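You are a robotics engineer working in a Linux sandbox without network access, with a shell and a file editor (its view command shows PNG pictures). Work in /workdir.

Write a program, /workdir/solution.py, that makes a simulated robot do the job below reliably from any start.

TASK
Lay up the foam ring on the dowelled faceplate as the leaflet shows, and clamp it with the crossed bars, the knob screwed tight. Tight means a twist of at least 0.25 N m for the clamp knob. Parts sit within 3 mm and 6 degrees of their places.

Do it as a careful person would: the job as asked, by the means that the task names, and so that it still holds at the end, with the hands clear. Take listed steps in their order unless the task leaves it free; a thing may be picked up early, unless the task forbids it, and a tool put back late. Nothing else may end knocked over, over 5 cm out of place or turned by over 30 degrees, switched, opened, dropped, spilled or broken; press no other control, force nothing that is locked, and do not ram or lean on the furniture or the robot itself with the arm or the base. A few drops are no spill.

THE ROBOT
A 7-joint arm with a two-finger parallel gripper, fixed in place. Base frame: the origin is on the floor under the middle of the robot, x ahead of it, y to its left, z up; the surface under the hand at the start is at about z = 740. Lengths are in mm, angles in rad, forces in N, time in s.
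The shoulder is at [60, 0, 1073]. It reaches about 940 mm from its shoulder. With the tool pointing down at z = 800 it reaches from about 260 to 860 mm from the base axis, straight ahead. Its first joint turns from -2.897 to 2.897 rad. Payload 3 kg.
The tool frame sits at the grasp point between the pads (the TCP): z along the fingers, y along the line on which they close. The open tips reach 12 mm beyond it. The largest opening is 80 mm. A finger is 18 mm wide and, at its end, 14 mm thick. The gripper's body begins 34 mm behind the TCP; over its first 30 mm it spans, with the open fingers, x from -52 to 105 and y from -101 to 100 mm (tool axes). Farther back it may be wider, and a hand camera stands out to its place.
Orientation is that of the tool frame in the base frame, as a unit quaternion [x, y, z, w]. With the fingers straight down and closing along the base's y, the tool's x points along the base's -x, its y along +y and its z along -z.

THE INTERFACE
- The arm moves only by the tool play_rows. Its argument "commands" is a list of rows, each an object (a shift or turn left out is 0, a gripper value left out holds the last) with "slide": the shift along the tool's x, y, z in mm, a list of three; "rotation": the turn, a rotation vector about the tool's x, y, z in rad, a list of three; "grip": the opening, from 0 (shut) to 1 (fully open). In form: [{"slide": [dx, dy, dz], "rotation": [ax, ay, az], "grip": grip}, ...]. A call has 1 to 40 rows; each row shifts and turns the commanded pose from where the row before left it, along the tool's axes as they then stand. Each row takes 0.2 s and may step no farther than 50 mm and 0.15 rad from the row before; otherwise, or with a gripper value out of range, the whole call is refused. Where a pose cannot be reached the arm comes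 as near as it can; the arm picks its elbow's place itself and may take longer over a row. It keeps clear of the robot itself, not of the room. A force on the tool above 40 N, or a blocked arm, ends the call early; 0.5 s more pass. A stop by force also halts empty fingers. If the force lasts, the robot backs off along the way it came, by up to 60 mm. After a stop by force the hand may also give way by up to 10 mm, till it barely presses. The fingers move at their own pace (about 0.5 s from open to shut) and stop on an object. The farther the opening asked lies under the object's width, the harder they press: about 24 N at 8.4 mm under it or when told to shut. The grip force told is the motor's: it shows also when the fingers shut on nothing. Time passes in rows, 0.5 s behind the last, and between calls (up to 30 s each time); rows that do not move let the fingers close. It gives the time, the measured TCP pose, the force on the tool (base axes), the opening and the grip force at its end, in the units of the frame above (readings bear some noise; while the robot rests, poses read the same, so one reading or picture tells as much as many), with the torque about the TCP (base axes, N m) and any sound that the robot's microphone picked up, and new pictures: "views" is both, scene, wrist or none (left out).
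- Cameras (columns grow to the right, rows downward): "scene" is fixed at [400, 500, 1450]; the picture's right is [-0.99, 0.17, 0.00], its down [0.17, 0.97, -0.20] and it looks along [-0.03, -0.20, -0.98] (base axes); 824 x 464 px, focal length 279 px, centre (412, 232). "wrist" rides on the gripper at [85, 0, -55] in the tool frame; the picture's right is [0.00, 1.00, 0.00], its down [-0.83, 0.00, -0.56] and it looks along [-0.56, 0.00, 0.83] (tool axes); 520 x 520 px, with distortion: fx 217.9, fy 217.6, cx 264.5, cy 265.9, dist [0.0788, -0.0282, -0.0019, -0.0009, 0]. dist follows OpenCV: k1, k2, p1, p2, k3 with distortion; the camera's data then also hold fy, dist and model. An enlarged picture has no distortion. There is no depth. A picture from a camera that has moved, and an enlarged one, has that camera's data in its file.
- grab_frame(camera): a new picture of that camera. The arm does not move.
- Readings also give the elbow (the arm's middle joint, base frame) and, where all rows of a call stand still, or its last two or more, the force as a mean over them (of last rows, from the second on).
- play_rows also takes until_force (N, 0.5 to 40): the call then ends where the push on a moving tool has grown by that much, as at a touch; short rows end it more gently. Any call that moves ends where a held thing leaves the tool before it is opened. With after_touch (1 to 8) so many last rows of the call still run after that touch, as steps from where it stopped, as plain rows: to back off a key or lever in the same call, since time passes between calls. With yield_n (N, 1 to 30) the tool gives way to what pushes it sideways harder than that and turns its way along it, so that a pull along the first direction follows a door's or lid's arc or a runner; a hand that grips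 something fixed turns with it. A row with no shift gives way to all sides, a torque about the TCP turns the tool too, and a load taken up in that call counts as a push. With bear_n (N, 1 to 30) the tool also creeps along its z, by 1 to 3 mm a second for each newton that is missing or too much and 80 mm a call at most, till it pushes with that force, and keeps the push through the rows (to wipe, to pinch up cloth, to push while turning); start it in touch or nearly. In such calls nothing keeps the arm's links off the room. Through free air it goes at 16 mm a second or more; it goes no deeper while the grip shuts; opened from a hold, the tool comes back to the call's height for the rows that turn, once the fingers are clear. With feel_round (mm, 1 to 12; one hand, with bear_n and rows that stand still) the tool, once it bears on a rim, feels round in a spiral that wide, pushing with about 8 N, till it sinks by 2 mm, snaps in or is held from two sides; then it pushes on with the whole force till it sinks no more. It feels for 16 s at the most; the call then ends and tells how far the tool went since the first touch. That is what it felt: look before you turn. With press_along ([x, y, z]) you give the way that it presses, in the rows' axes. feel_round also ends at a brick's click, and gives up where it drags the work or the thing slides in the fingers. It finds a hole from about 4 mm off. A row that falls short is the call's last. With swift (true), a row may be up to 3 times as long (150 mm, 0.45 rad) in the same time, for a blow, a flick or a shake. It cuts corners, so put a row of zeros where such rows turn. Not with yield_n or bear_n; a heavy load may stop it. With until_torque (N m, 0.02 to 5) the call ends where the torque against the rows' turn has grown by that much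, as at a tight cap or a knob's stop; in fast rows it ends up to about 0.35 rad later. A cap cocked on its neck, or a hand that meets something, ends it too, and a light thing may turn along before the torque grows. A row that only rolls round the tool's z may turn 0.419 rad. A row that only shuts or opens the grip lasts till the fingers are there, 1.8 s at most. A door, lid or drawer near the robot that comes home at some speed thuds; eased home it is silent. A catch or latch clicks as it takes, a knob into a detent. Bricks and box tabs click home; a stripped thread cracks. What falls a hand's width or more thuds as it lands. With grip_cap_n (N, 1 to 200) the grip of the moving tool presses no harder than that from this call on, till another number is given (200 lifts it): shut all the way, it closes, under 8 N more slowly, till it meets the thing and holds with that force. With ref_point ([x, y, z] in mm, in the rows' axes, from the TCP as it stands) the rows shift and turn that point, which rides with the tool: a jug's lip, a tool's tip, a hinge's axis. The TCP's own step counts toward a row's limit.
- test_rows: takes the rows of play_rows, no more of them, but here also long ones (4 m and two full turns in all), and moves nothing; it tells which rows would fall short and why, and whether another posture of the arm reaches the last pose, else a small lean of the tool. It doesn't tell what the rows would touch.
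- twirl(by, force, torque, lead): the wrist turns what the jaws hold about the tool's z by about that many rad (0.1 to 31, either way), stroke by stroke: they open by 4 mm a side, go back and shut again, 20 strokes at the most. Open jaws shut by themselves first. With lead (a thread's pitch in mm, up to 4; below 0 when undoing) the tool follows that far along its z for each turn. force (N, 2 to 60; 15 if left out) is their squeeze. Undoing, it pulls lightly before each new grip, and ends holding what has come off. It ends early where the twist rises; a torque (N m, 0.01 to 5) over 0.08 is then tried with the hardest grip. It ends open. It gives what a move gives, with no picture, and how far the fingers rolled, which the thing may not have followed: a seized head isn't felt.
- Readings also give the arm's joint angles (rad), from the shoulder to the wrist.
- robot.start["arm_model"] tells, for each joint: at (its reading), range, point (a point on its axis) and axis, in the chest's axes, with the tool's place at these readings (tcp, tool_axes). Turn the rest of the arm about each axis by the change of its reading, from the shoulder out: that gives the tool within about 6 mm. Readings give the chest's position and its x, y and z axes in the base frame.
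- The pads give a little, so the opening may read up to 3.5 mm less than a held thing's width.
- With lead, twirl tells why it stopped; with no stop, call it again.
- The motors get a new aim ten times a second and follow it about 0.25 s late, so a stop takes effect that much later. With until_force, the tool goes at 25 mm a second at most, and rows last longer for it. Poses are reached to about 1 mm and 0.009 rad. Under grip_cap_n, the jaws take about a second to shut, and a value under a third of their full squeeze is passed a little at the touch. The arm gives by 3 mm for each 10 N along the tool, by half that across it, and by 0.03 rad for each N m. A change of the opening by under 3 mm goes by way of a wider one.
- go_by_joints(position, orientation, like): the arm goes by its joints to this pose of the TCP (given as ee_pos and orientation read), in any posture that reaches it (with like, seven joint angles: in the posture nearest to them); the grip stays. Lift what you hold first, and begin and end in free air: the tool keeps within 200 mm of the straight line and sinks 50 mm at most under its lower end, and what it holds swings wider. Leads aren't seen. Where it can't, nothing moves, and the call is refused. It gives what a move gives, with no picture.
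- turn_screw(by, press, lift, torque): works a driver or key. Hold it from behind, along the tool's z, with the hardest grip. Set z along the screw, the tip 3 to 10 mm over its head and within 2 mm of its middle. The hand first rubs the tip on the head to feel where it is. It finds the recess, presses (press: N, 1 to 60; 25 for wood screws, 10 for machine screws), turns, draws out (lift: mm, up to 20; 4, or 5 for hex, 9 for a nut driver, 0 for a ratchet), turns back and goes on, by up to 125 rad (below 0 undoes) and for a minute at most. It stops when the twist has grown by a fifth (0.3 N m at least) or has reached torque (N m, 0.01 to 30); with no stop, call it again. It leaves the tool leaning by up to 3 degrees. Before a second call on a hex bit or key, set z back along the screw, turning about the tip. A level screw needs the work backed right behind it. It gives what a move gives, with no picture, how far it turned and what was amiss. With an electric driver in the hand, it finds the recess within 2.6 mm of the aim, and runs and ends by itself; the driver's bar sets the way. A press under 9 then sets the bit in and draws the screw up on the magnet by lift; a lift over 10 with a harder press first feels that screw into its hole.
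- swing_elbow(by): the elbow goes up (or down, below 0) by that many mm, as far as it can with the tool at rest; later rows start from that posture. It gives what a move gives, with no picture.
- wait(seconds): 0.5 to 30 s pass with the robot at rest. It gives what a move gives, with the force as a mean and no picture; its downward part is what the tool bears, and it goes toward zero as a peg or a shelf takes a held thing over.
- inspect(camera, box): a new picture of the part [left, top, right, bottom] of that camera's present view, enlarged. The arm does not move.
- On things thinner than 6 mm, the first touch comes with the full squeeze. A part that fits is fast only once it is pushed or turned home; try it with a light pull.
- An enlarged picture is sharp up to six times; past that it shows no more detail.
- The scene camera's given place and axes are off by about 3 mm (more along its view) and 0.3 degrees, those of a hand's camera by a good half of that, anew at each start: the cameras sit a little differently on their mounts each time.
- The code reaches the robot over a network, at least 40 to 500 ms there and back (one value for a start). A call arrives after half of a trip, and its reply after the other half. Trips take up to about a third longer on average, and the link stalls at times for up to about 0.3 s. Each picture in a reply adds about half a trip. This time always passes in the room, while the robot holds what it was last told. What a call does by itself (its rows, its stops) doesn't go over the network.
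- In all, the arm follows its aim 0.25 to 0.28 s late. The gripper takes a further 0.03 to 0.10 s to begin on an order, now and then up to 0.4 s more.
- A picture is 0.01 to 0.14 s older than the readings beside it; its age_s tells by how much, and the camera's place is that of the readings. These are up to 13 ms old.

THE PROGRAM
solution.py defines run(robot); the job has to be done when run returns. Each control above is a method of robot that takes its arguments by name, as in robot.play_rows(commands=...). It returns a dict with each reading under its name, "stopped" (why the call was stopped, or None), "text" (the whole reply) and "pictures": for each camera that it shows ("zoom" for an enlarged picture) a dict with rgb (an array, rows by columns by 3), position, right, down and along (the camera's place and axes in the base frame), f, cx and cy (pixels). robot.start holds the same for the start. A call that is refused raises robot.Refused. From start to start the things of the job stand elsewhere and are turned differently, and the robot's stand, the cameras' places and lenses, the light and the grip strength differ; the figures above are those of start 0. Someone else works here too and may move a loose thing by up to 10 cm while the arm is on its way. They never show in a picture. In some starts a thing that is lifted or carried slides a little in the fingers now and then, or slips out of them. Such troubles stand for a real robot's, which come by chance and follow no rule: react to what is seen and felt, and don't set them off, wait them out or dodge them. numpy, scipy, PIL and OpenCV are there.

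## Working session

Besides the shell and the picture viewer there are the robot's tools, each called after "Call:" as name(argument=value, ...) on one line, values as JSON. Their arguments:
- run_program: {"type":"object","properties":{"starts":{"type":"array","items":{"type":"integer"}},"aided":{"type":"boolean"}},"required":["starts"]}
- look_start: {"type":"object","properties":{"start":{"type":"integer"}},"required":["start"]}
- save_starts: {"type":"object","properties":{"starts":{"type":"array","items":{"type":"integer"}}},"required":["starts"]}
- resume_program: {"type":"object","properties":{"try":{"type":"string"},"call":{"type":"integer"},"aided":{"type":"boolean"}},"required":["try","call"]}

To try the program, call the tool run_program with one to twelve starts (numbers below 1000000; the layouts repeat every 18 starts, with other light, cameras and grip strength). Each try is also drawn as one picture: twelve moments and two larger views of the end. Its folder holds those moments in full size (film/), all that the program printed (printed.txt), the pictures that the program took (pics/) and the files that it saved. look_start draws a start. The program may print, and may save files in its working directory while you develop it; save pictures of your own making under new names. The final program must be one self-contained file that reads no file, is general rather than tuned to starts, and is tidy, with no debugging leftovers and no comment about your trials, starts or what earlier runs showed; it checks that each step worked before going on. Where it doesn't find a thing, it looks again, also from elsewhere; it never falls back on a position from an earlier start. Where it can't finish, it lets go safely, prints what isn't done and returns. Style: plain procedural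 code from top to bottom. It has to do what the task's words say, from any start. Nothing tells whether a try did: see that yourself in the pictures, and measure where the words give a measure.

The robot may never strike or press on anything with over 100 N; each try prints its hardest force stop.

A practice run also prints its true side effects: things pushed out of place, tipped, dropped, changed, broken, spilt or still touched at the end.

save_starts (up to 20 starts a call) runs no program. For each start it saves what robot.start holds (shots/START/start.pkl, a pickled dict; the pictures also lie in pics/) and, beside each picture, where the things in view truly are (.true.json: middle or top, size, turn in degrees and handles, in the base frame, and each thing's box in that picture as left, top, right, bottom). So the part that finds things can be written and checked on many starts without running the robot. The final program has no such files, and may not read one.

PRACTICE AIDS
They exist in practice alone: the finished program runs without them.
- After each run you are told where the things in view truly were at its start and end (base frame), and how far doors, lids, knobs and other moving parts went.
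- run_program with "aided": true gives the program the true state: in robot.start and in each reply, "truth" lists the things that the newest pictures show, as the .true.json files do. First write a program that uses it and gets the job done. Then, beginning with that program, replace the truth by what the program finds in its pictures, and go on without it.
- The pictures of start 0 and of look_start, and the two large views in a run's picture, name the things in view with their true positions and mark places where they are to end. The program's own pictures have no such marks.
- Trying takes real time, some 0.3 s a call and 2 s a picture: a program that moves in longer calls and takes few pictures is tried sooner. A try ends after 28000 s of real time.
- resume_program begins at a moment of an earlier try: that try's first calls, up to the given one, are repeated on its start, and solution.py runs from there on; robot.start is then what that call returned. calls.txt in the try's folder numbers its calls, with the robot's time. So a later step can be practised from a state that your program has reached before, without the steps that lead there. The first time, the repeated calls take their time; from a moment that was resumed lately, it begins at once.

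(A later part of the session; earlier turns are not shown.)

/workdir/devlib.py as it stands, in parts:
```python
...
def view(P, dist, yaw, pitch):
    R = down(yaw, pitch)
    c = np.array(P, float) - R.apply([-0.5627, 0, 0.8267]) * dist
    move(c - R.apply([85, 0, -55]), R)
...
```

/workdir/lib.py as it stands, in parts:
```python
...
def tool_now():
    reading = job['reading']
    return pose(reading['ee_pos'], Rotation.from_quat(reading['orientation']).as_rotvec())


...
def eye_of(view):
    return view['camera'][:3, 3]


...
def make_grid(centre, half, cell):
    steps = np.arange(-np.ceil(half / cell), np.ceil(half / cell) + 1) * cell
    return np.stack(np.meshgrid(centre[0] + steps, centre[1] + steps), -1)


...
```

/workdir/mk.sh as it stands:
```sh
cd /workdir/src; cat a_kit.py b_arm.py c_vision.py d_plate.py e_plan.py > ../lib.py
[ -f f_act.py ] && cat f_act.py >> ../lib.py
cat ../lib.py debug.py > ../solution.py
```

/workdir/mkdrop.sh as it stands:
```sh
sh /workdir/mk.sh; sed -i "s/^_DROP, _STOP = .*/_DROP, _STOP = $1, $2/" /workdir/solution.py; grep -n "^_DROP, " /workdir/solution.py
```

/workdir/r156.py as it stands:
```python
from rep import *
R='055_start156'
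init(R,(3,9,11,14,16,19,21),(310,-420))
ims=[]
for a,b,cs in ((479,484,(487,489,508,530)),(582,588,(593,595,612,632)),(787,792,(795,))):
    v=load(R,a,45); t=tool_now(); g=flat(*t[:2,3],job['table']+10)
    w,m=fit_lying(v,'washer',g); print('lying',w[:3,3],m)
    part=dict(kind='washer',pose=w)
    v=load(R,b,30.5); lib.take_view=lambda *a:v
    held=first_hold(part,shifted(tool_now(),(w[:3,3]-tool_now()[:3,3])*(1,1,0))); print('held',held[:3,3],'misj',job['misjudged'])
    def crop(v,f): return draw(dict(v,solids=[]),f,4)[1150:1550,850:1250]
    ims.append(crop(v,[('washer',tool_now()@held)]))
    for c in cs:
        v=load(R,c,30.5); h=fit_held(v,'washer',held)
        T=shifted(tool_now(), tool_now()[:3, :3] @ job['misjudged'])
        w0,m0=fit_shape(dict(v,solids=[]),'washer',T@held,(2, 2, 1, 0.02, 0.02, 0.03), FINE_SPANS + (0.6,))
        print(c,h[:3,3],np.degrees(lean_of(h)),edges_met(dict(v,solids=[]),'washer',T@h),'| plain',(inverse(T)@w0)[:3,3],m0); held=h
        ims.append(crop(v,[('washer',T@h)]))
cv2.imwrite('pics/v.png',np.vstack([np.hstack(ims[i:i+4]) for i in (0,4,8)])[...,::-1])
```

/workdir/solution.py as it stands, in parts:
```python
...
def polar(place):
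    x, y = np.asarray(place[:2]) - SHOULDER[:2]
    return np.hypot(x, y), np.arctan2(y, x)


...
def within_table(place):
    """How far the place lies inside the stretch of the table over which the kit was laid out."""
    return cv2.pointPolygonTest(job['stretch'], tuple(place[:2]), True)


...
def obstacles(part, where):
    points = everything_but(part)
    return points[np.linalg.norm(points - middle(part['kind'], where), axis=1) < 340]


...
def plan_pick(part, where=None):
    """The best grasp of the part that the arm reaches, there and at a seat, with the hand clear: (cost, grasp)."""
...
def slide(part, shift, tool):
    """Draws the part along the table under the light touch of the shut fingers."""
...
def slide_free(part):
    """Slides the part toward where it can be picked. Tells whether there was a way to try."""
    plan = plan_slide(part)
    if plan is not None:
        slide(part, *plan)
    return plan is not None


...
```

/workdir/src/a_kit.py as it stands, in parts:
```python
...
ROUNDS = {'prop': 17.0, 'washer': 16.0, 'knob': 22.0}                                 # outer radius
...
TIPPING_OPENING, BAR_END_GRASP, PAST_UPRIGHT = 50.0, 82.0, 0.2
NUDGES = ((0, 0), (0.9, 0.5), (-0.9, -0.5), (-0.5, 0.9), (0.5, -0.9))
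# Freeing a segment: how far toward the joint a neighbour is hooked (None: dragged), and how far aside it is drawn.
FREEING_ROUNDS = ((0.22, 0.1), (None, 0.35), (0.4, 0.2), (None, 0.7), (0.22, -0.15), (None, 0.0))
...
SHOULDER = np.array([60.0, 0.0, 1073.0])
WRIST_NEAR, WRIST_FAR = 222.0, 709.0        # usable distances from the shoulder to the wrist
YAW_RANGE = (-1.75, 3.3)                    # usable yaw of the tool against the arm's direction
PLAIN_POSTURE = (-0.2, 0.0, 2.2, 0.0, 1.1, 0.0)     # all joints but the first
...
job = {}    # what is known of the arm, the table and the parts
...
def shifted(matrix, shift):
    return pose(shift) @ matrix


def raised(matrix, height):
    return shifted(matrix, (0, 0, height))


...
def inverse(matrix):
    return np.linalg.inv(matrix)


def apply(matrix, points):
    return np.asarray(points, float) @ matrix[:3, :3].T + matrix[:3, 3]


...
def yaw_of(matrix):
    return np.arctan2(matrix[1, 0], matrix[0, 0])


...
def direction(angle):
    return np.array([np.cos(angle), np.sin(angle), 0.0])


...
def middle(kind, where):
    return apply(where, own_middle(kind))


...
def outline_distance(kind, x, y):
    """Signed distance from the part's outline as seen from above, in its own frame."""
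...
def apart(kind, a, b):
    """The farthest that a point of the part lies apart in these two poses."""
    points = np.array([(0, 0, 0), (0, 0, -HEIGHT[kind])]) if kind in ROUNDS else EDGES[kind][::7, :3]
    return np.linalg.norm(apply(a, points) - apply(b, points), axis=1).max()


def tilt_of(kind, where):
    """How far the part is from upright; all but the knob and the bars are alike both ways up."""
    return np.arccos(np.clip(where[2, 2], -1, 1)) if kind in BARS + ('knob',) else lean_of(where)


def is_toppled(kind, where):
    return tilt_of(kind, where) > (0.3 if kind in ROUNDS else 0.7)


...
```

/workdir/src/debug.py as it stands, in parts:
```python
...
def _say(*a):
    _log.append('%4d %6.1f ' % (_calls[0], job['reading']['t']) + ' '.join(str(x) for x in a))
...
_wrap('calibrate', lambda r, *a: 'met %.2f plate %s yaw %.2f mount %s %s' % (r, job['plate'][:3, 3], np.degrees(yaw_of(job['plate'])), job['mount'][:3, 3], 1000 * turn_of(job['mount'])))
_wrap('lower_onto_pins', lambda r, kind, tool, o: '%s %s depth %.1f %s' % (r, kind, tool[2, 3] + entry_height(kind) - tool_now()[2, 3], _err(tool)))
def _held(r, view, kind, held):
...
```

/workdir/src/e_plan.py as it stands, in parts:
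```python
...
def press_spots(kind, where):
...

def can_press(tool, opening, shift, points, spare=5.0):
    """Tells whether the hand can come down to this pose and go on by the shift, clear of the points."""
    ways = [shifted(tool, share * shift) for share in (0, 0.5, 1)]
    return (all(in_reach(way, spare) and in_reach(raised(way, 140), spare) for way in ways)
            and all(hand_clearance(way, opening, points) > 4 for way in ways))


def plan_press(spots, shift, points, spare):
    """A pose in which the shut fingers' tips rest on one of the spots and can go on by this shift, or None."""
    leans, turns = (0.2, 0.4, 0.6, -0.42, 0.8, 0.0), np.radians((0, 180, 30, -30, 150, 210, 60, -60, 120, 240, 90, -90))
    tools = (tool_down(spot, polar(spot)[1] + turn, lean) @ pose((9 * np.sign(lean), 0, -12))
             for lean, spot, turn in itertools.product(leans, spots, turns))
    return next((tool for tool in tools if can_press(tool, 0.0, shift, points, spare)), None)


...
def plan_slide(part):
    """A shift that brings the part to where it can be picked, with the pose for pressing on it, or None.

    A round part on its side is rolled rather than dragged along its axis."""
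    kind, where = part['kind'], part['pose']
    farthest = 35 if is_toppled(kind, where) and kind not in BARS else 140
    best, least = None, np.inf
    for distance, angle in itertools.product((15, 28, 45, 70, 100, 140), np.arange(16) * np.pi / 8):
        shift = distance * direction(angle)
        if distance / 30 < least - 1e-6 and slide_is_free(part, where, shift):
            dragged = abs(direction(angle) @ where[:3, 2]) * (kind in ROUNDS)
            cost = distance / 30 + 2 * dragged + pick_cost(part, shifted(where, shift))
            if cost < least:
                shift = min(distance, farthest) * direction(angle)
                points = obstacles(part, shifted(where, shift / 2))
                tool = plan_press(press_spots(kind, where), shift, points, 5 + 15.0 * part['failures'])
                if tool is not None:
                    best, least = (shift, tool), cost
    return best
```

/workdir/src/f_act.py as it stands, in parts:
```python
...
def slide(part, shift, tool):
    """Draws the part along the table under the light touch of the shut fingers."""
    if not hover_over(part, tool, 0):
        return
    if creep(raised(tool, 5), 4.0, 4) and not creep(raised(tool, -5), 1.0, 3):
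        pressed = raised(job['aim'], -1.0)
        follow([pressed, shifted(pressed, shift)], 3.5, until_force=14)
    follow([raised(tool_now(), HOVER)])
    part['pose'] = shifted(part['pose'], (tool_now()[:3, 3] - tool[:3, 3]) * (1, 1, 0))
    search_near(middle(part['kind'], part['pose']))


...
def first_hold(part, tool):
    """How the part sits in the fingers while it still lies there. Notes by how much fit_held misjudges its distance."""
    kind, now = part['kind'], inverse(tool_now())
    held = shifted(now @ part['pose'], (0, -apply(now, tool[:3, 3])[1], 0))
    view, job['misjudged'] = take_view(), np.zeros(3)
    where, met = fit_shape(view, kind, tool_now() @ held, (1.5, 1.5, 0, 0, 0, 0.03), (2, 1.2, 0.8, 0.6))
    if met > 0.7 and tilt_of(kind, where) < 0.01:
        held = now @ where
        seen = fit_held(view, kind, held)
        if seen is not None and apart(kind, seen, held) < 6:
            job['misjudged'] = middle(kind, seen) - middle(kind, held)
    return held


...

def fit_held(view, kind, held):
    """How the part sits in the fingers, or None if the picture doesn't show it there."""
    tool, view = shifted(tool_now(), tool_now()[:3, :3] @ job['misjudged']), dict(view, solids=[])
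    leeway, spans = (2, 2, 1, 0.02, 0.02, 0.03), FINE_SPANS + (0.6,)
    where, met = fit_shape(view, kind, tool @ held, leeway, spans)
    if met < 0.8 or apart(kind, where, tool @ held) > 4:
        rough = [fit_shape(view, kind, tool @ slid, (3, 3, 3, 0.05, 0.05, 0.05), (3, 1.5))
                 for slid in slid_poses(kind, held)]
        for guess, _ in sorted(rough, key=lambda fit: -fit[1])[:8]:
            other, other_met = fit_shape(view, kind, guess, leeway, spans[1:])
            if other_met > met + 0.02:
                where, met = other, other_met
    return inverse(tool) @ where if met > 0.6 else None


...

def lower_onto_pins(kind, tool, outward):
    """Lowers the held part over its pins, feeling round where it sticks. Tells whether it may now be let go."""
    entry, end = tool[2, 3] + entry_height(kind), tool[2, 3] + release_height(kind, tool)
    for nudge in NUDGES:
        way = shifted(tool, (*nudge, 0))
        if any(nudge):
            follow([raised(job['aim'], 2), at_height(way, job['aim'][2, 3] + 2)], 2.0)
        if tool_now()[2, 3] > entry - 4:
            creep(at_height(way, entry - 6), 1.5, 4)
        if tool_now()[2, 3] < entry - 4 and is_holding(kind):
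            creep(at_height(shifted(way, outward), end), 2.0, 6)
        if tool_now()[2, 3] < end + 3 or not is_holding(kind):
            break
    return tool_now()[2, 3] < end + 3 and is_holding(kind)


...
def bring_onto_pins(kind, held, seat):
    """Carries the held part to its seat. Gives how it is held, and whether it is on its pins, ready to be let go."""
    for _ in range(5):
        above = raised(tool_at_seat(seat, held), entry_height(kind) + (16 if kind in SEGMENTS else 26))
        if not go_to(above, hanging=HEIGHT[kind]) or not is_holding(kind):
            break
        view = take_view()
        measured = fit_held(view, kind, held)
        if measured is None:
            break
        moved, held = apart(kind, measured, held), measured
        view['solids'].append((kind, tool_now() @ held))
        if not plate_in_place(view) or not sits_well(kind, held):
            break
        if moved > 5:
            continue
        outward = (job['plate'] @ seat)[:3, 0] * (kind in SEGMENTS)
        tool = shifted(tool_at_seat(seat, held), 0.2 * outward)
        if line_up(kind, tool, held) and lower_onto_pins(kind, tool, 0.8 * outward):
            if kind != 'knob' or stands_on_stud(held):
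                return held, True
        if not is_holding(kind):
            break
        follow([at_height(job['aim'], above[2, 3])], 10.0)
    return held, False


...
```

```bash
cd /workdir; python3 - <<'E'
import re
def sub(f,a,b):
    s=open(f).read(); assert s.count(a)==1,(f,a,s.count(a)); open(f,'w').write(s.replace(a,b))
sub('src/e_plan.py','''def can_press(tool,''','''def nearest_spot(kind, where):
    """The place on the lying part's top, a little inside its outline, that is nearest to the shoulder."""
    x, y = make_grid((0, 0), 110, 1.5).reshape(-1, 2).T
    spots = apply(where, np.c_[x, y, 0 * x][outline_distance(kind, x, y) < -5])
    return spots[np.linalg.norm(spots - SHOULDER, axis=1).argmin()]


def can_press(tool,''')
sub('src/e_plan.py','''                tool = plan_press(press_spots(kind, where), shift, points, 5 + 15.0 * part['failures'])
''','''                tool = plan_press(press_spots(kind, where), shift, points, 5 + 15.0 * part['failures'])
                if tool is None and not is_toppled(kind, where):
                    tool = plan_press([nearest_spot(kind, where)], shift, points, 5.0 * part['failures'] - STRETCH)
''')
sub('src/a_kit.py','''YAW_RANGE = (-1.75, 3.3) ''','''STRETCH = 7.0                               # how much farther the straight arm still gets
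YAW_RANGE = (-1.75, 3.3) ''')
sub('src/a_kit.py','''NUDGES = ((0, 0), (0.9, 0.5), (-0.9, -0.5), (-0.5, 0.9), (0.5, -0.9))
''','''NUDGES = (1.0, 2.0, 1.0, 3.0, 4.5)                  # how far a part that sticks is tried to each side, try by try
''')
sub('src/f_act.py','''def lower_onto_pins(kind, tool, outward):''','''def lower_onto_pins(kind, tool, outward, nudge):''')
sub('src/f_act.py','''    for nudge in NUDGES:
        way = shifted(tool, (*nudge, 0))
        if any(nudge):
''','''    sides = [shifted(tool, nudge * direction(yaw_of(tool) + quarter * np.pi / 2)) for quarter in (0, 2, 1, 3)]
    for way in [tool] + sides:
        if way is not tool:
''')
sub('src/f_act.py','''    for _ in range(5):
        above = raised(''','''    nudges = list(NUDGES)
    for _ in NUDGES:
        above = raised(''')
sub('src/f_act.py','''lower_onto_pins(kind, tool, 0.8 * outward):''','''lower_onto_pins(kind, tool, 0.8 * outward, nudges.pop(0)):''')
sub('src/debug.py','''lambda r, kind, tool, o: '%s %s depth %.1f %s' % (r, kind,''','''lambda r, kind, tool, o, n: '%s %s nudge %.1f depth %.1f %s' % (r, kind, n,''')
sub('src/f_act.py','''    if met > 0.7 and tilt_of(kind, where) < 0.01:
        held = now @ where
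        seen = fit_held(view, kind, held)
        if seen is not None and apart(kind, seen, held) < 6:
            job['misjudged'] = middle(kind, seen) - middle(kind, held)
    return held
''','''    lies_flat = met > 0.7 and tilt_of(kind, where) < 0.01
    held = now @ where if lies_flat else held
    job['first_seen'] = middle(kind, inverse(view['camera']) @ tool_now() @ held)
    seen = fit_held(view, kind, held) if lies_flat and kind not in ROUNDS else None
    if seen is not None and apart(kind, seen, held) < 6:
        job['misjudged'] = middle(kind, seen) - middle(kind, held)
    return held
''')
sub('src/f_act.py','''def fit_held(view, kind, held):''','''def steadied(view, where):
    """A held round part's size tells its distance poorly: it moves along the line of sight about as far as across."""
    sight, moved = where[:3, 3] - eye_of(view), where[:3, 3] - apply(view['camera'], job['first_seen'])
    sight /= np.linalg.norm(sight)
    along, across = moved @ sight, np.linalg.norm(np.cross(moved, sight))
    return shifted(where, (np.clip(along, -1.4 * across, 1.4 * across) - along) * sight)


def fit_held(view, kind, held):''')
sub('src/f_act.py','''    return inverse(tool) @ where if met > 0.6 else None
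''','''    if met < 0.6:
        return None
    return inverse(tool) @ (steadied(view, where) if kind in ROUNDS else where)
''')
E
sh mk.sh; python3 r156.py
```

```text
7 0.8958333333333334 [ 309.27 -420.13  761.49] [-0.66  2.58 -1.76]
lying [ 396.62 -583.57  750.49] 0.8953488372093024
held [-0.33 -0.13  4.29] misj [0. 0. 0.]
487 [-0.57 -0.37  4.8 ] 1.400425344678918 0.8181818181818182 | plain [-2.44 -0.36  6.19] 0.8636363636363636
489 [-0.54 -0.34  4.69] 1.9921527554376952 0.7121212121212122 | plain [-2.18 -0.33  5.91] 0.8181818181818182
508 [-0.58  0.12  4.87] 10.033824354018169 0.8805970149253731 | plain [-0.32 -0.14  4.11] 0.7846153846153846
530 [-0.64  0.01  5.21] 10.9399326393069 0.8823529411764706 | plain [-1.93  0.02  6.18] 0.9117647058823529
lying [ 396.92 -589.21  750.49] 0.9069767441860465
held [-0.44  0.17  3.  ] misj [0. 0. 0.]
593 [-0.7  -0.03  3.14] 0.2544745664611142 0.7538461538461538 | plain [-3.04 -0.02  4.83] 0.9393939393939394
595 [-0.73 -0.09  3.22] 0.5195206481365311 0.7692307692307693 | plain [-3.06 -0.08  4.91] 0.9393939393939394
612 [-0.8  -0.09  3.15] 0.5492190347902923 0.796875 | plain [-3.03 -0.07  4.76] 0.8939393939393939
632 [-0.67 -0.06  3.26] 1.621129161322315 0.7846153846153846 | plain [-3.08 -0.04  5.01] 0.9552238805970149
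lying [ 397.1  -604.05  750.49] 0.9069767441860465
held [-0.03  0.01  2.96] misj [0. 0. 0.]
795 [-0.54 -0.1   2.98] 1.066016419769757 0.8153846153846154 | plain [-2.87 -0.09  4.66] 0.9104477611940298
```

```bash
cd /workdir; python3 expo2.py 1 | cut -c1-90 | sort | awk '{printf "%s | ", $0} NR%2==0{print ""}'
```

```text
   ok 0 plain r 909 near 857 d 100 lean 0.60 0.1s |    ok 0 plain r 917 near 856 d 140 lean 0.60 0.2s | 
   ok 0 plain r 920 near 865 d 140 lean 0.60 0.2s |    ok 11 plain r 894 near 867 d 140 lean 0.60 0.3s | 
   ok 11 plain r 894 near 875 d 140 lean 0.60 0.1s |    ok 12 pink r 901 near 851 d 100 lean 0.40 0.3s | 
   ok 12 pink r 905 near 858 d 100 lean 0.60 0.2s |    ok 12 pink r 922 near 873 d 140 lean 0.60 0.2s | 
   ok 12 pink r 929 near 881 d 100 lean 0.80 0.2s |    ok 12 pink r 936 near 889 d 140 lean 0.80 0.2s | 
   ok 14 cream r 916 near 863 d 45 lean 0.60 0.3s |    ok 14 cream r 927 near 876 d 140 lean 0.60 0.2s | 
   ok 15 cream r 905 near 861 d 140 lean 0.60 0.3s |    ok 15 cream r 909 near 863 d 140 lean 0.60 0.4s | 
   ok 15 cream r 914 near 867 d 140 lean 0.60 0.6s |    ok 16 cream r 908 near 855 d 140 lean 0.40 0.5s | 
   ok 16 plain r 896 near 860 d 100 lean 0.60 0.3s |    ok 16 plain r 907 near 887 d 140 lean 0.80 0.1s | 
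   ok 2 pink r 911 near 872 d 140 lean 0.60 0.3s |    ok 2 pink r 922 near 888 d 140 lean 0.80 0.2s | 
   ok 3 pink r 906 near 860 d 100 lean 0.60 0.3s |    ok 3 pink r 916 near 872 d 140 lean 0.60 0.3s | 
   ok 3 pink r 927 near 885 d 140 lean 0.80 0.2s |    ok 3 pink r 928 near 888 d 140 lean 0.80 0.1s | 
   ok 3 pink r 931 near 888 d 100 lean 0.80 0.2s |    ok 3 plain r 935 near 877 d 140 lean 0.80 0.3s | 
   ok 4 cream r 908 near 854 d 100 lean 0.40 0.5s |    ok 4 cream r 908 near 857 d 140 lean 0.60 0.5s | 
   ok 5 cream r 905 near 851 d 140 lean 0.40 0.7s |    ok 5 cream r 917 near 858 d 140 lean 0.60 0.6s | 
   ok 5 pink r 908 near 862 d 140 lean 0.60 0.2s |    ok 5 pink r 913 near 862 d 140 lean 0.60 0.3s | 
   ok 6 green r 925 near 862 d 140 lean 0.60 0.2s |    ok 6 green r 937 near 871 d 140 lean 0.60 0.3s | 
   ok 7 cream r 901 near 853 d 140 lean 0.40 0.7s |    ok 7 cream r 906 near 859 d 140 lean 0.60 0.7s | 
   ok 7 cream r 928 near 882 d 140 lean 0.80 0.6s |    ok 7 plain r 906 near 853 d 100 lean 0.60 0.1s | 
   ok 7 plain r 916 near 856 d 140 lean 0.60 0.2s |    ok 8 cream r 905 near 851 d 140 lean 0.40 0.7s | 
   ok 8 cream r 944 near 891 d 140 lean 0.80 0.6s |    ok 8 plain r 889 near 863 d 100 lean 0.60 0.1s | 
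   ok 8 plain r 913 near 872 d 140 lean 0.60 0.3s |    ok 9 blue r 914 near 886 d 140 lean 0.80 0.1s | 
0 plain r 957 near 899 free 8 pickable 3 inside -58 leaflet x -244 y 611 0.1s | 0 prop r 805 near 788 free 0 pickable 0 inside -51 leaflet x 51 y 145 0.1s | 
10 prop r 889 near 872 free 2 pickable 2 inside -46 leaflet x 46 y 236 0.1s | 11 plain r 930 near 910 free 20 pickable 1 inside -25 leaflet x -161 y 567 0.1s | 
11 plain r 938 near 913 free 28 pickable 0 inside -5 leaflet x -118 y 547 0.1s | 14 cream r 944 near 893 free 10 pickable 6 inside -42 leaflet x -263 y 594 0.3s | 
14 cream r 948 near 895 free 19 pickable 4 inside -12 leaflet x -193 y 563 0.3s | 14 cream r 964 near 912 free 10 pickable 4 inside -44 leaflet x -221 y 596 0.2s | 
16 plain r 933 near 910 free 20 pickable 1 inside -26 leaflet x -255 y 528 0.1s | 16 plain r 939 near 904 free 55 pickable 1 inside 25 leaflet x -152 y 476 0.2s | 
16 plain r 947 near 917 free 31 pickable 0 inside -4 leaflet x -184 y 506 0.1s | 16 plain r 959 near 932 free 17 pickable 0 inside -34 leaflet x -214 y 535 0.1s | 
17 washer r 799 near 783 free 5 pickable 5 inside -23 leaflet x 23 y 232 0.3s | 2 pink r 932 near 895 free 19 pickable 2 inside -20 leaflet x -264 y 602 0.2s | 
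2 pink r 942 near 906 free 13 pickable 2 inside -48 leaflet x -295 y 630 0.2s | 29 73 | 
4 cream r 952 near 899 free 27 pickable 8 inside -6 leaflet x 6 y 396 0.4s | 4 cream r 957 near 905 free 46 pickable 7 inside 25 leaflet x -25 y 434 0.5s | 
4 cream r 958 near 907 free 42 pickable 5 inside 17 leaflet x -91 y 491 0.5s | 4 cream r 975 near 924 free 47 pickable 5 inside 32 leaflet x -44 y 476 0.5s | 
8 plain r 934 near 907 free 13 pickable 1 inside -40 leaflet x -296 y 555 0.1s | 8 plain r 955 near 924 free 13 pickable 0 inside -44 leaflet x -251 y 558 0.1s | 
8 plain r 959 near 924 free 18 pickable 0 inside -29 leaflet x -212 y 544 0.1s | 8 plain r 961 near 921 free 29 pickable 0 inside -8 leaflet x -170 y 523 0.1s | 
9 blue r 929 near 892 free 42 pickable 1 inside 12 leaflet x -173 y -573 0.2s | 9 blue r 932 near 891 free 65 pickable 1 inside 39 leaflet x -141 y -546 0.2s | 
9 blue r 941 near 909 free 20 pickable 0 inside -26 leaflet x -198 y -611 0.1s | 9 washer r 831 near 815 free 0 pickable 0 inside -28 leaflet x 28 y 104 0.1s | 
9 washer r 840 near 824 free 7 pickable 6 inside -27 leaflet x 27 y 243 0.2s | 9 washer r 849 near 833 free 0 pickable 0 inside -45 leaflet x 45 y 151 0.1s | 
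```

```bash
cd /workdir; cat > hook_far.py <<'E'

_lr = look_round
def look_round():
    _lr()
    def far(): return max((p for p in job['parts'] if p['kind'] not in ROUNDS), key=lambda p: polar(middle(p['kind'], p['pose']))[0])
    for _ in range(4):
        part = far(); kind, where = part['kind'], part['pose']
        spot = nearest_spot(kind, where) if _ else press_spots(kind, where)[0]
        out = direction(polar(spot)[1]) if not _ else (middle(kind, where) - spot) / np.linalg.norm(middle(kind, where) - spot)
        for d in (70, 55, 40, 30, 20, 14, 8)[2 * bool(_):]:
            tool = plan_press([spot], d * out, obstacles(part, where), -7)
            if tool is not None and within_table(middle(kind, where) + d * out) > -50:
                slide(part, d * out, tool); break
        part = far(); _say('RESULT out', kind, polar(middle(kind, part['pose']))[0], polar(nearest_spot(kind, part['pose']))[0])
    part = far(); kind = part['kind']
    for _ in range(5):
        if plan_pick(part)[1] is not None:
            _say('RESULT pickable'); break
        m0 = middle(kind, part['pose'])
        if not slide_free(part):
            _say('RESULT no plan'); break
        part = min((p for p in job['parts'] if p['kind'] == kind), key=lambda p: np.linalg.norm(middle(kind, p['pose']) - m0))
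        _say('RESULT in', kind, polar(middle(kind, part['pose']))[0], polar(nearest_spot(kind, part['pose']))[0], middle(kind, part['pose']) - m0)
    return False
E
sh mkdrop.sh "[]" 99; cat hook_far.py >> solution.py
```

```text
1970:_DROP, _STOP = [], 99
```

Call:
run_program(starts=[14,0,4,12])

```text
start 14: the program ran to its end; ended at 210 s after 80 calls; force stops 0; side effects: none; picture: runs/059_start14/film.png
truly, at the start (base frame, mm): green foam segment middle [332.0, 441.0, 752.0], turned 8.0 degrees; green foam segment middle [635.0, 586.0, 752.0], turned 14.0 degrees; green foam segment middle [372.0, -192.0, 752.0], turned 172.0 degrees; green foam segment middle [523.0, 77.0, 752.0], turned -179.0 degrees; cream foam segment middle [349.0, 541.0, 752.0], turned 2.0 degrees; cream foam segment middle [442.0, 790.0, 752.0], turned 11.0 degrees; cream foam segment middle [346.0, 71.0, 752.0], turned -167.0 degrees; cream foam segment middle [535.0, -10.0, 752.0], turned 179.0 degrees; pink foam segment middle [346.0, 625.0, 752.0], turned 4.0 degrees; pink foam segment middle [545.0, 476.0, 752.0], turned -9.0 degrees; pink foam segment middle [357.0, -31.0, 752.0], turned -172.0 degrees; pink foam segment middle [598.0, -104.0, 752.0], turned 169.0 degrees; centre prop middle [674.0, 1.0, 777.0], turned 117.0 degrees; plain clamp bar middle [474.0, 694.0, 750.0], turned -1.0 degrees; blue clamp bar middle [598.0, -241.0, 750.0], turned -148.0 degrees; thick washer middle [602.0, 201.0, 745.0], turned -126.0 degrees
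truly, at the end (base frame, mm): green foam segment middle [332.0, 441.0, 752.0], turned 8.0 degrees; green foam segment middle [635.0, 586.0, 752.0], turned 14.0 degrees; green foam segment middle [372.0, -192.0, 752.0], turned 172.0 degrees; cream foam segment middle [349.0, 541.0, 752.0], turned 2.0 degrees; cream foam segment middle [399.0, 777.0, 752.0], turned 6.0 degrees; cream foam segment middle [346.0, 71.0, 752.0], turned -167.0 degrees; pink foam segment middle [346.0, 625.0, 752.0], turned 4.0 degrees; pink foam segment middle [545.0, 476.0, 752.0], turned -9.0 degrees; pink foam segment middle [357.0, -31.0, 752.0], turned -172.0 degrees; plain clamp bar middle [474.0, 694.0, 750.0], turned -1.0 degrees
Not done: prop, green, green, green, green, cream, cream, cream, cream, pink, pink, pink, pink, plain, blue, washer, knob
cpu 13 views 23 placed 0

start 0: the program ran to its end; ended at 200 s after 71 calls; force stops 0; side effects: none; picture: runs/059_start0/film.png
truly, at the start (base frame, mm): green foam segment middle [352.0, 443.0, 752.0], turned 0.0 degrees; green foam segment middle [553.0, 540.0, 752.0], turned -1.0 degrees; green foam segment middle [310.0, -194.0, 752.0], turned 85.0 degrees; green foam segment middle [538.0, 75.0, 752.0], turned -179.0 degrees; cream foam segment middle [350.0, 530.0, 752.0], turned 2.0 degrees; cream foam segment middle [559.0, 643.0, 752.0], turned -13.0 degrees; cream foam segment middle [361.0, 90.0, 752.0], turned 179.0 degrees; cream foam segment middle [535.0, -10.0, 752.0], turned 179.0 degrees; pink foam segment middle [367.0, 639.0, 752.0], turned -17.0 degrees; pink foam segment middle [530.0, 436.0, 752.0], turned 3.0 degrees; pink foam segment middle [369.0, -9.0, 752.0], turned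 176.0 degrees; pink foam segment middle [449.0, -88.0, 752.0], turned 178.0 degrees; centre prop middle [673.0, 355.0, 777.0], turned -169.0 degrees; plain clamp bar middle [414.0, 787.0, 750.0], turned -176.0 degrees; blue clamp bar middle [573.0, -245.0, 750.0], turned -82.0 degrees; thick washer middle [584.0, 148.0, 745.0], turned -115.0 degrees
truly, at the end (base frame, mm): green foam segment middle [352.0, 443.0, 752.0], turned 0.0 degrees; green foam segment middle [553.0, 540.0, 752.0], turned -1.0 degrees; green foam segment middle [310.0, -194.0, 752.0], turned 85.0 degrees; green foam segment middle [538.0, 75.0, 752.0], turned -179.0 degrees; cream foam segment middle [350.0, 530.0, 752.0], turned 2.0 degrees; cream foam segment middle [559.0, 643.0, 752.0], turned -13.0 degrees; cream foam segment middle [361.0, 90.0, 752.0], turned 179.0 degrees; cream foam segment middle [535.0, -10.0, 752.0], turned 179.0 degrees; pink foam segment middle [367.0, 639.0, 752.0], turned -17.0 degrees; pink foam segment middle [530.0, 436.0, 752.0], turned 3.0 degrees; pink foam segment middle [369.0, -9.0, 752.0], turned 176.0 degrees; pink foam segment middle [449.0, -88.0, 752.0], turned 178.0 degrees; centre prop middle [673.0, 355.0, 777.0], turned -169.0 degrees; plain clamp bar middle [412.0, 737.0, 750.0], turned -175.0 degrees; blue clamp bar middle [573.0, -245.0, 750.0], turned -82.0 degrees; thick washer middle [584.0, 148.0, 745.0], turned -115.0 degrees
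Not done: prop, green, green, green, green, cream, cream, cream, cream, pink, pink, pink, pink, plain, blue, washer, knob
cpu 12 views 21 placed 0

start 4: the program ran to its end; ended at 203 s after 77 calls; force stops 0; side effects: none; picture: runs/059_start4/film.png
truly, at the start (base frame, mm): green foam segment middle [399.0, 451.0, 752.0], turned -3.0 degrees; green foam segment middle [650.0, 545.0, 752.0], turned 13.0 degrees; green foam segment middle [400.0, -94.0, 752.0], turned -179.0 degrees; green foam segment middle [590.0, 42.0, 752.0], turned 178.0 degrees; cream foam segment middle [417.0, 538.0, 752.0], turned 0.0 degrees; cream foam segment middle [656.0, 651.0, 752.0], turned -4.0 degrees; cream foam segment middle [392.0, 83.0, 752.0], turned 178.0 degrees; cream foam segment middle [589.0, -41.0, 752.0], turned 178.0 degrees; pink foam segment middle [455.0, 636.0, 752.0], turned 5.0 degrees; pink foam segment middle [585.0, 433.0, 752.0], turned 3.0 degrees; pink foam segment middle [415.0, -13.0, 752.0], turned -177.0 degrees; pink foam segment middle [595.0, -172.0, 752.0], turned -95.0 degrees; centre prop middle [661.0, 237.0, 777.0], turned -92.0 degrees; plain clamp bar middle [421.0, 726.0, 750.0], turned -166.0 degrees; blue clamp bar middle [425.0, -240.0, 750.0], turned 75.0 degrees; thick washer middle [712.0, 93.0, 745.0], turned -18.0 degrees
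truly, at the end (base frame, mm): green foam segment middle [399.0, 451.0, 752.0], turned -3.0 degrees; green foam segment middle [650.0, 545.0, 752.0], turned 13.0 degrees; green foam segment middle [400.0, -94.0, 752.0], turned -179.0 degrees; green foam segment middle [590.0, 42.0, 752.0], turned 178.0 degrees; cream foam segment middle [417.0, 538.0, 752.0], turned 0.0 degrees; cream foam segment middle [618.0, 639.0, 752.0], turned -4.0 degrees; cream foam segment middle [392.0, 83.0, 752.0], turned 178.0 degrees; cream foam segment middle [589.0, -41.0, 752.0], turned 178.0 degrees; pink foam segment middle [455.0, 636.0, 752.0], turned 5.0 degrees; pink foam segment middle [585.0, 433.0, 752.0], turned 3.0 degrees; pink foam segment middle [415.0, -13.0, 752.0], turned -177.0 degrees; pink foam segment middle [595.0, -172.0, 752.0], turned -95.0 degrees; centre prop middle [661.0, 237.0, 777.0], turned -92.0 degrees; plain clamp bar middle [421.0, 726.0, 750.0], turned -166.0 degrees; blue clamp bar middle [425.0, -240.0, 750.0], turned 75.0 degrees; thick washer middle [712.0, 93.0, 745.0], turned -18.0 degrees
Not done: prop, green, green, green, green, cream, cream, cream, cream, pink, pink, pink, pink, plain, blue, washer, knob
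cpu 15 views 23 placed 0

start 12: the program ran to its end; ended at 224 s after 79 calls; force stops 0; side effects: none; picture: runs/059_start12/film.png
truly, at the start (base frame, mm): green foam segment middle [488.0, -336.0, 752.0], turned -91.0 degrees; green foam segment middle [580.0, -532.0, 752.0], turned -88.0 degrees; green foam segment middle [-47.0, -354.0, 752.0], turned 90.0 degrees; green foam segment middle [136.0, -522.0, 752.0], turned 88.0 degrees; cream foam segment middle [593.0, -353.0, 752.0], turned -96.0 degrees; cream foam segment middle [662.0, -535.0, 752.0], turned -92.0 degrees; cream foam segment middle [129.0, -321.0, 752.0], turned 92.0 degrees; cream foam segment middle [40.0, -535.0, 752.0], turned 89.0 degrees; pink foam segment middle [825.0, -405.0, 752.0], turned -86.0 degrees; pink foam segment middle [496.0, -535.0, 752.0], turned -92.0 degrees; pink foam segment middle [41.0, -345.0, 752.0], turned 91.0 degrees; pink foam segment middle [-51.0, -576.0, 752.0], turned -77.0 degrees; centre prop middle [413.0, -650.0, 777.0], turned 174.0 degrees; plain clamp bar middle [743.0, -471.0, 750.0], turned -88.0 degrees; blue clamp bar middle [-200.0, -404.0, 750.0], turned -164.0 degrees; thick washer middle [397.0, -583.0, 745.0], turned 106.0 degrees
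truly, at the end (base frame, mm): green foam segment middle [488.0, -336.0, 752.0], turned -91.0 degrees; green foam segment middle [580.0, -532.0, 752.0], turned -88.0 degrees; green foam segment middle [-47.0, -354.0, 752.0], turned 90.0 degrees; green foam segment middle [136.0, -522.0, 752.0], turned 88.0 degrees; cream foam segment middle [593.0, -353.0, 752.0], turned -96.0 degrees; cream foam segment middle [662.0, -535.0, 752.0], turned -92.0 degrees; cream foam segment middle [129.0, -321.0, 752.0], turned 92.0 degrees; cream foam segment middle [40.0, -535.0, 752.0], turned 89.0 degrees; pink foam segment middle [823.0, -369.0, 752.0], turned -90.0 degrees; pink foam segment middle [496.0, -535.0, 752.0], turned -92.0 degrees; pink foam segment middle [41.0, -345.0, 752.0], turned 91.0 degrees; pink foam segment middle [-51.0, -576.0, 752.0], turned -77.0 degrees; centre prop middle [413.0, -650.0, 777.0], turned 174.0 degrees; plain clamp bar middle [743.0, -471.0, 750.0], turned -88.0 degrees; blue clamp bar middle [-200.0, -404.0, 750.0], turned -164.0 degrees; thick washer middle [397.0, -583.0, 745.0], turned 106.0 degrees
Not done: prop, green, green, green, green, cream, cream, cream, cream, pink, pink, pink, pink, plain, blue, washer, knob
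cpu 13 views 23 placed 0
```

```bash
cd /workdir; for s in 14 0 4 12; do echo == $s; grep -E "RESULT|slide |SHORT|GONE|HEARD" runs/059_start$s/log.txt | cut -c1-170; done
```

```text
== 14
  33   73.2 slide cream [3.45 7.22 0.  ] lean 0.80
  33   73.2 RESULT out cream 879.0359159919605 832.5278247030135
  42   98.7 slide cream [30.75 25.58  0.  ] lean 0.60
  42   98.7 RESULT out cream 913.7669773595254 866.963749528699
  51  123.4 slide cream [23.14 19.09  0.  ] lean 0.80
  51  123.4 RESULT out cream 913.9039864750952 867.0853365530774
  60  147.8 slide cream [23.14 19.1   0.  ] lean 0.80
  60  147.8 RESULT out cream 928.7893617292286 881.9348717571057
  69  174.7 slide cream [-49.5 -49.5   0. ] lean 0.60
  69  174.7 RESULT in cream 904.9691393179288 858.5284019658295 [-18.54 -17.29   0.  ]
  79  208.5 slide cream [-129.34  -53.58    0.  ] lean 0.40
  79  208.5 RESULT in cream 849.39524619304 806.0373686122049 [-66.79 -30.01   0.  ]
  79  208.5 RESULT pickable
== 0
  34   83.4 slide plain [15.21 36.99  0.  ] lean 0.80
  34   83.4 RESULT out plain 862.1255147320041 811.7173583840132
  43  111.3 slide plain [39.33  7.29  0.  ] lean 0.40
  43  111.3 RESULT out plain 873.0863769080324 821.4530859193546
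  52  138.9 slide plain [39.35  7.2   0.  ] lean 0.40
  52  138.9 RESULT out plain 887.3441609638984 834.5451971245344
  61  166.6 slide plain [39.4   6.88  0.  ] lean 0.40
  61  166.6 RESULT out plain 903.3556555350622 848.5874383821355
  70  197.5 slide plain [-70.71 -70.71   0.  ] lean 0.80
  70  197.5 RESULT in plain 816.0129603659796 762.9984788225192 [-66.39 -64.41   0.  ]
  70  197.5 RESULT pickable
== 4
  21   42.4 RESULT out cream 884.9540927067703 837.904628863414
  31   70.7 slide cream [36.38 16.62  0.  ] lean 0.60
  31   70.7 RESULT out cream 910.0348483572997 862.7865540600942
  40   95.4 slide cream [27.31 12.43  0.  ] lean 0.80
  40   95.4 RESULT out cream 917.4836738454171 870.2401203877747
  49  119.9 slide cream [18.23  8.22  0.  ] lean 0.80
  49  119.9 RESULT out cream 917.3220383224085 870.0384760097925
  58  147.9 slide cream [-64.67 -26.79   0.  ] lean 0.60
  58  147.9 RESULT in cream 891.9983355813673 845.5550247331009 [-27.19  -9.35   0.  ]
  67  174.6 slide cream [-31.82 -31.82   0.  ] lean 0.80
  67  174.6 RESULT in cream 886.2277203761288 839.681664901635 [-4.25 -3.93  0.  ]
  76  201.2 slide cream [-41.57 -17.22   0.  ] lean 0.60
  76  201.2 RESULT in cream 850.3910839433365 803.8054171601816 [-37.86 -14.27   0.  ]
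  76  201.2 RESULT pickable
== 12
  31   73.7 slide pink [17.73 -9.26  0.  ] lean 0.80
  31   73.7 RESULT out pink 869.4234858792912 826.3047519156913
  40  100.5 slide pink [ 20.98 -34.06   0.  ] lean 0.40
  40  100.5 RESULT out pink 895.2343861228841 851.2872928678959
  49  127.5 slide pink [ 21.54 -33.71   0.  ] lean 0.80
  49  127.5 RESULT out pink 895.3548252846213 851.4913048931521
  58  154.4 slide pink [ 21.42 -33.78   0.  ] lean 0.80
  58  154.4 RESULT out pink 910.4200006796998 866.6787242318732
  68  187.9 slide pink [-53.58 129.34   0.  ] lean 0.60
  68  187.9 RESULT in pink 909.4378090359002 866.2105441568464 [-0.4  1.3  0. ]
  78  221.3 slide pink [-53.58 129.34   0.  ] lean 0.60
  78  221.3 RESULT in pink 848.4206583339593 808.5846060812408 [-30.56  73.56   0.  ]
  78  221.3 RESULT pickable
```

```bash
cd /workdir; for s in 12 4; do grep -E "creep|slide |SHORT" runs/059_start$s/log.txt | cut -c1-170 | tail -12; done
```

```text
  43  112.3 creep True z 784.5 err [ 0.79  0.12 -1.06] rot [-5.95  2.99 -0.2 ] F [0.3, 0.0, 0.5]
  44  114.7 creep False z 779.7 err [0.39 0.22 4.14] rot [-4.78  0.01  0.31] F [0.4, -0.5, -0.2]
  49  127.5 slide pink [ 21.54 -33.71   0.  ] lean 0.80
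  52  139.3 creep True z 785.3 err [ 0.03 -0.13 -0.26] rot [-5.05  0.08 -3.95] F [0.2, 0.7, -0.7]
  53  141.6 creep False z 779.8 err [ 0.33 -0.13  4.24] rot [-5.38  2.05 -2.34] F [-0.2, 0.2, 0.4]
  58  154.4 slide pink [ 21.42 -33.78   0.  ] lean 0.80
  61  166.6 creep True z 787.3 err [ 1.   -0.35  1.57] rot [-2.45 -1.24  1.78] F [0.1, 0.1, 0.5]
  62  169.3 creep False z 780.2 err [0.5  0.25 4.47] rot [-2.45 -1.24  1.78] F [0.0, 0.7, 1.0]
  68  187.9 slide pink [-53.58 129.34   0.  ] lean 0.60
  71  200.0 creep True z 786.7 err [-0.   -1.44  0.97] rot [ 0.44  0.02 -1.69] F [1.1, 0.3, -0.9]
  72  202.7 creep False z 780.3 err [ 0.8  -1.24  4.57] rot [ 0.89  1.88 -1.83] F [-0.1, 0.9, 0.9]
  78  221.3 slide pink [-53.58 129.34   0.  ] lean 0.60
  43  106.6 creep True z 784.8 err [ 0.16 -0.65 -0.71] rot [-3.74 -0.52  0.03] F [0.2, 0.2, 0.5]
  44  108.8 creep False z 779.8 err [ 0.76 -0.75  4.29] rot [-3.74 -0.52  0.03] F [0.1, -0.7, 0.8]
  49  119.9 slide cream [18.23  8.22  0.  ] lean 0.80
  52  131.6 creep True z 786.3 err [-0.62 -0.53  0.62] rot [1.25 2.11 4.34] F [0.0, 0.3, 0.0]
  53  134.0 creep False z 780.1 err [0.08 0.37 4.42] rot [1.25 2.11 4.34] F [0.5, 0.5, 0.4]
  58  147.9 slide cream [-64.67 -26.79   0.  ] lean 0.60
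  61  159.8 creep True z 785.2 err [-0.17  1.2  -0.31] rot [1.18 0.29 1.19] F [0.0, -0.4, 0.4]
  62  162.4 creep False z 779.9 err [-0.27  1.2   4.39] rot [ 1.94 -1.38  0.86] F [0.0, 0.6, 1.4]
  67  174.6 slide cream [-31.82 -31.82   0.  ] lean 0.80
  70  186.5 creep True z 784.1 err [ 0.15 -0.78 -1.58] rot [ 1.42  2.36 -2.25] F [-0.5, 0.3, 0.4]
  71  188.8 creep False z 780.2 err [ 1.05 -0.58  4.52] rot [ 1.42  2.36 -2.25] F [0.6, 0.3, 0.3]
  76  201.2 slide cream [-41.57 -17.22   0.  ] lean 0.60
```

```bash
cd /workdir; cat > subs.py <<'E'
def sub(f,a,b):
    s=open(f).read(); assert s.count(a)==1,(f,a,s.count(a)); open(f,'w').write(s.replace(a,b))
E
python3 - <<'E'
from subs import sub
sub('src/f_act.py','''        pressed = raised(job['aim'], -1.0)
        follow([pressed, shifted(pressed, shift)], 3.5, until_force=14)
''','''        depth, force = (1.0, 14) if part['kind'] in ROUNDS or is_toppled(part['kind'], part['pose']) else (2.3, 22)
        pressed = raised(job['aim'], -depth)
        follow([pressed, shifted(pressed, shift)], 3.5, until_force=force)
''')
E
sh mkdrop.sh "[]" 99; cat hook_far.py >> solution.py; cat >> solution.py <<'E'
_fo = follow
def follow(path, step=45.0, *a, **k):
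    r = _fo(path, step, *a, **k)
    if step == 3.5: _say('RESULT force', r, job['reading']['force'], job['reading']['stopped'])
    return r
E
```

```text
1971:_DROP, _STOP = [], 99
```

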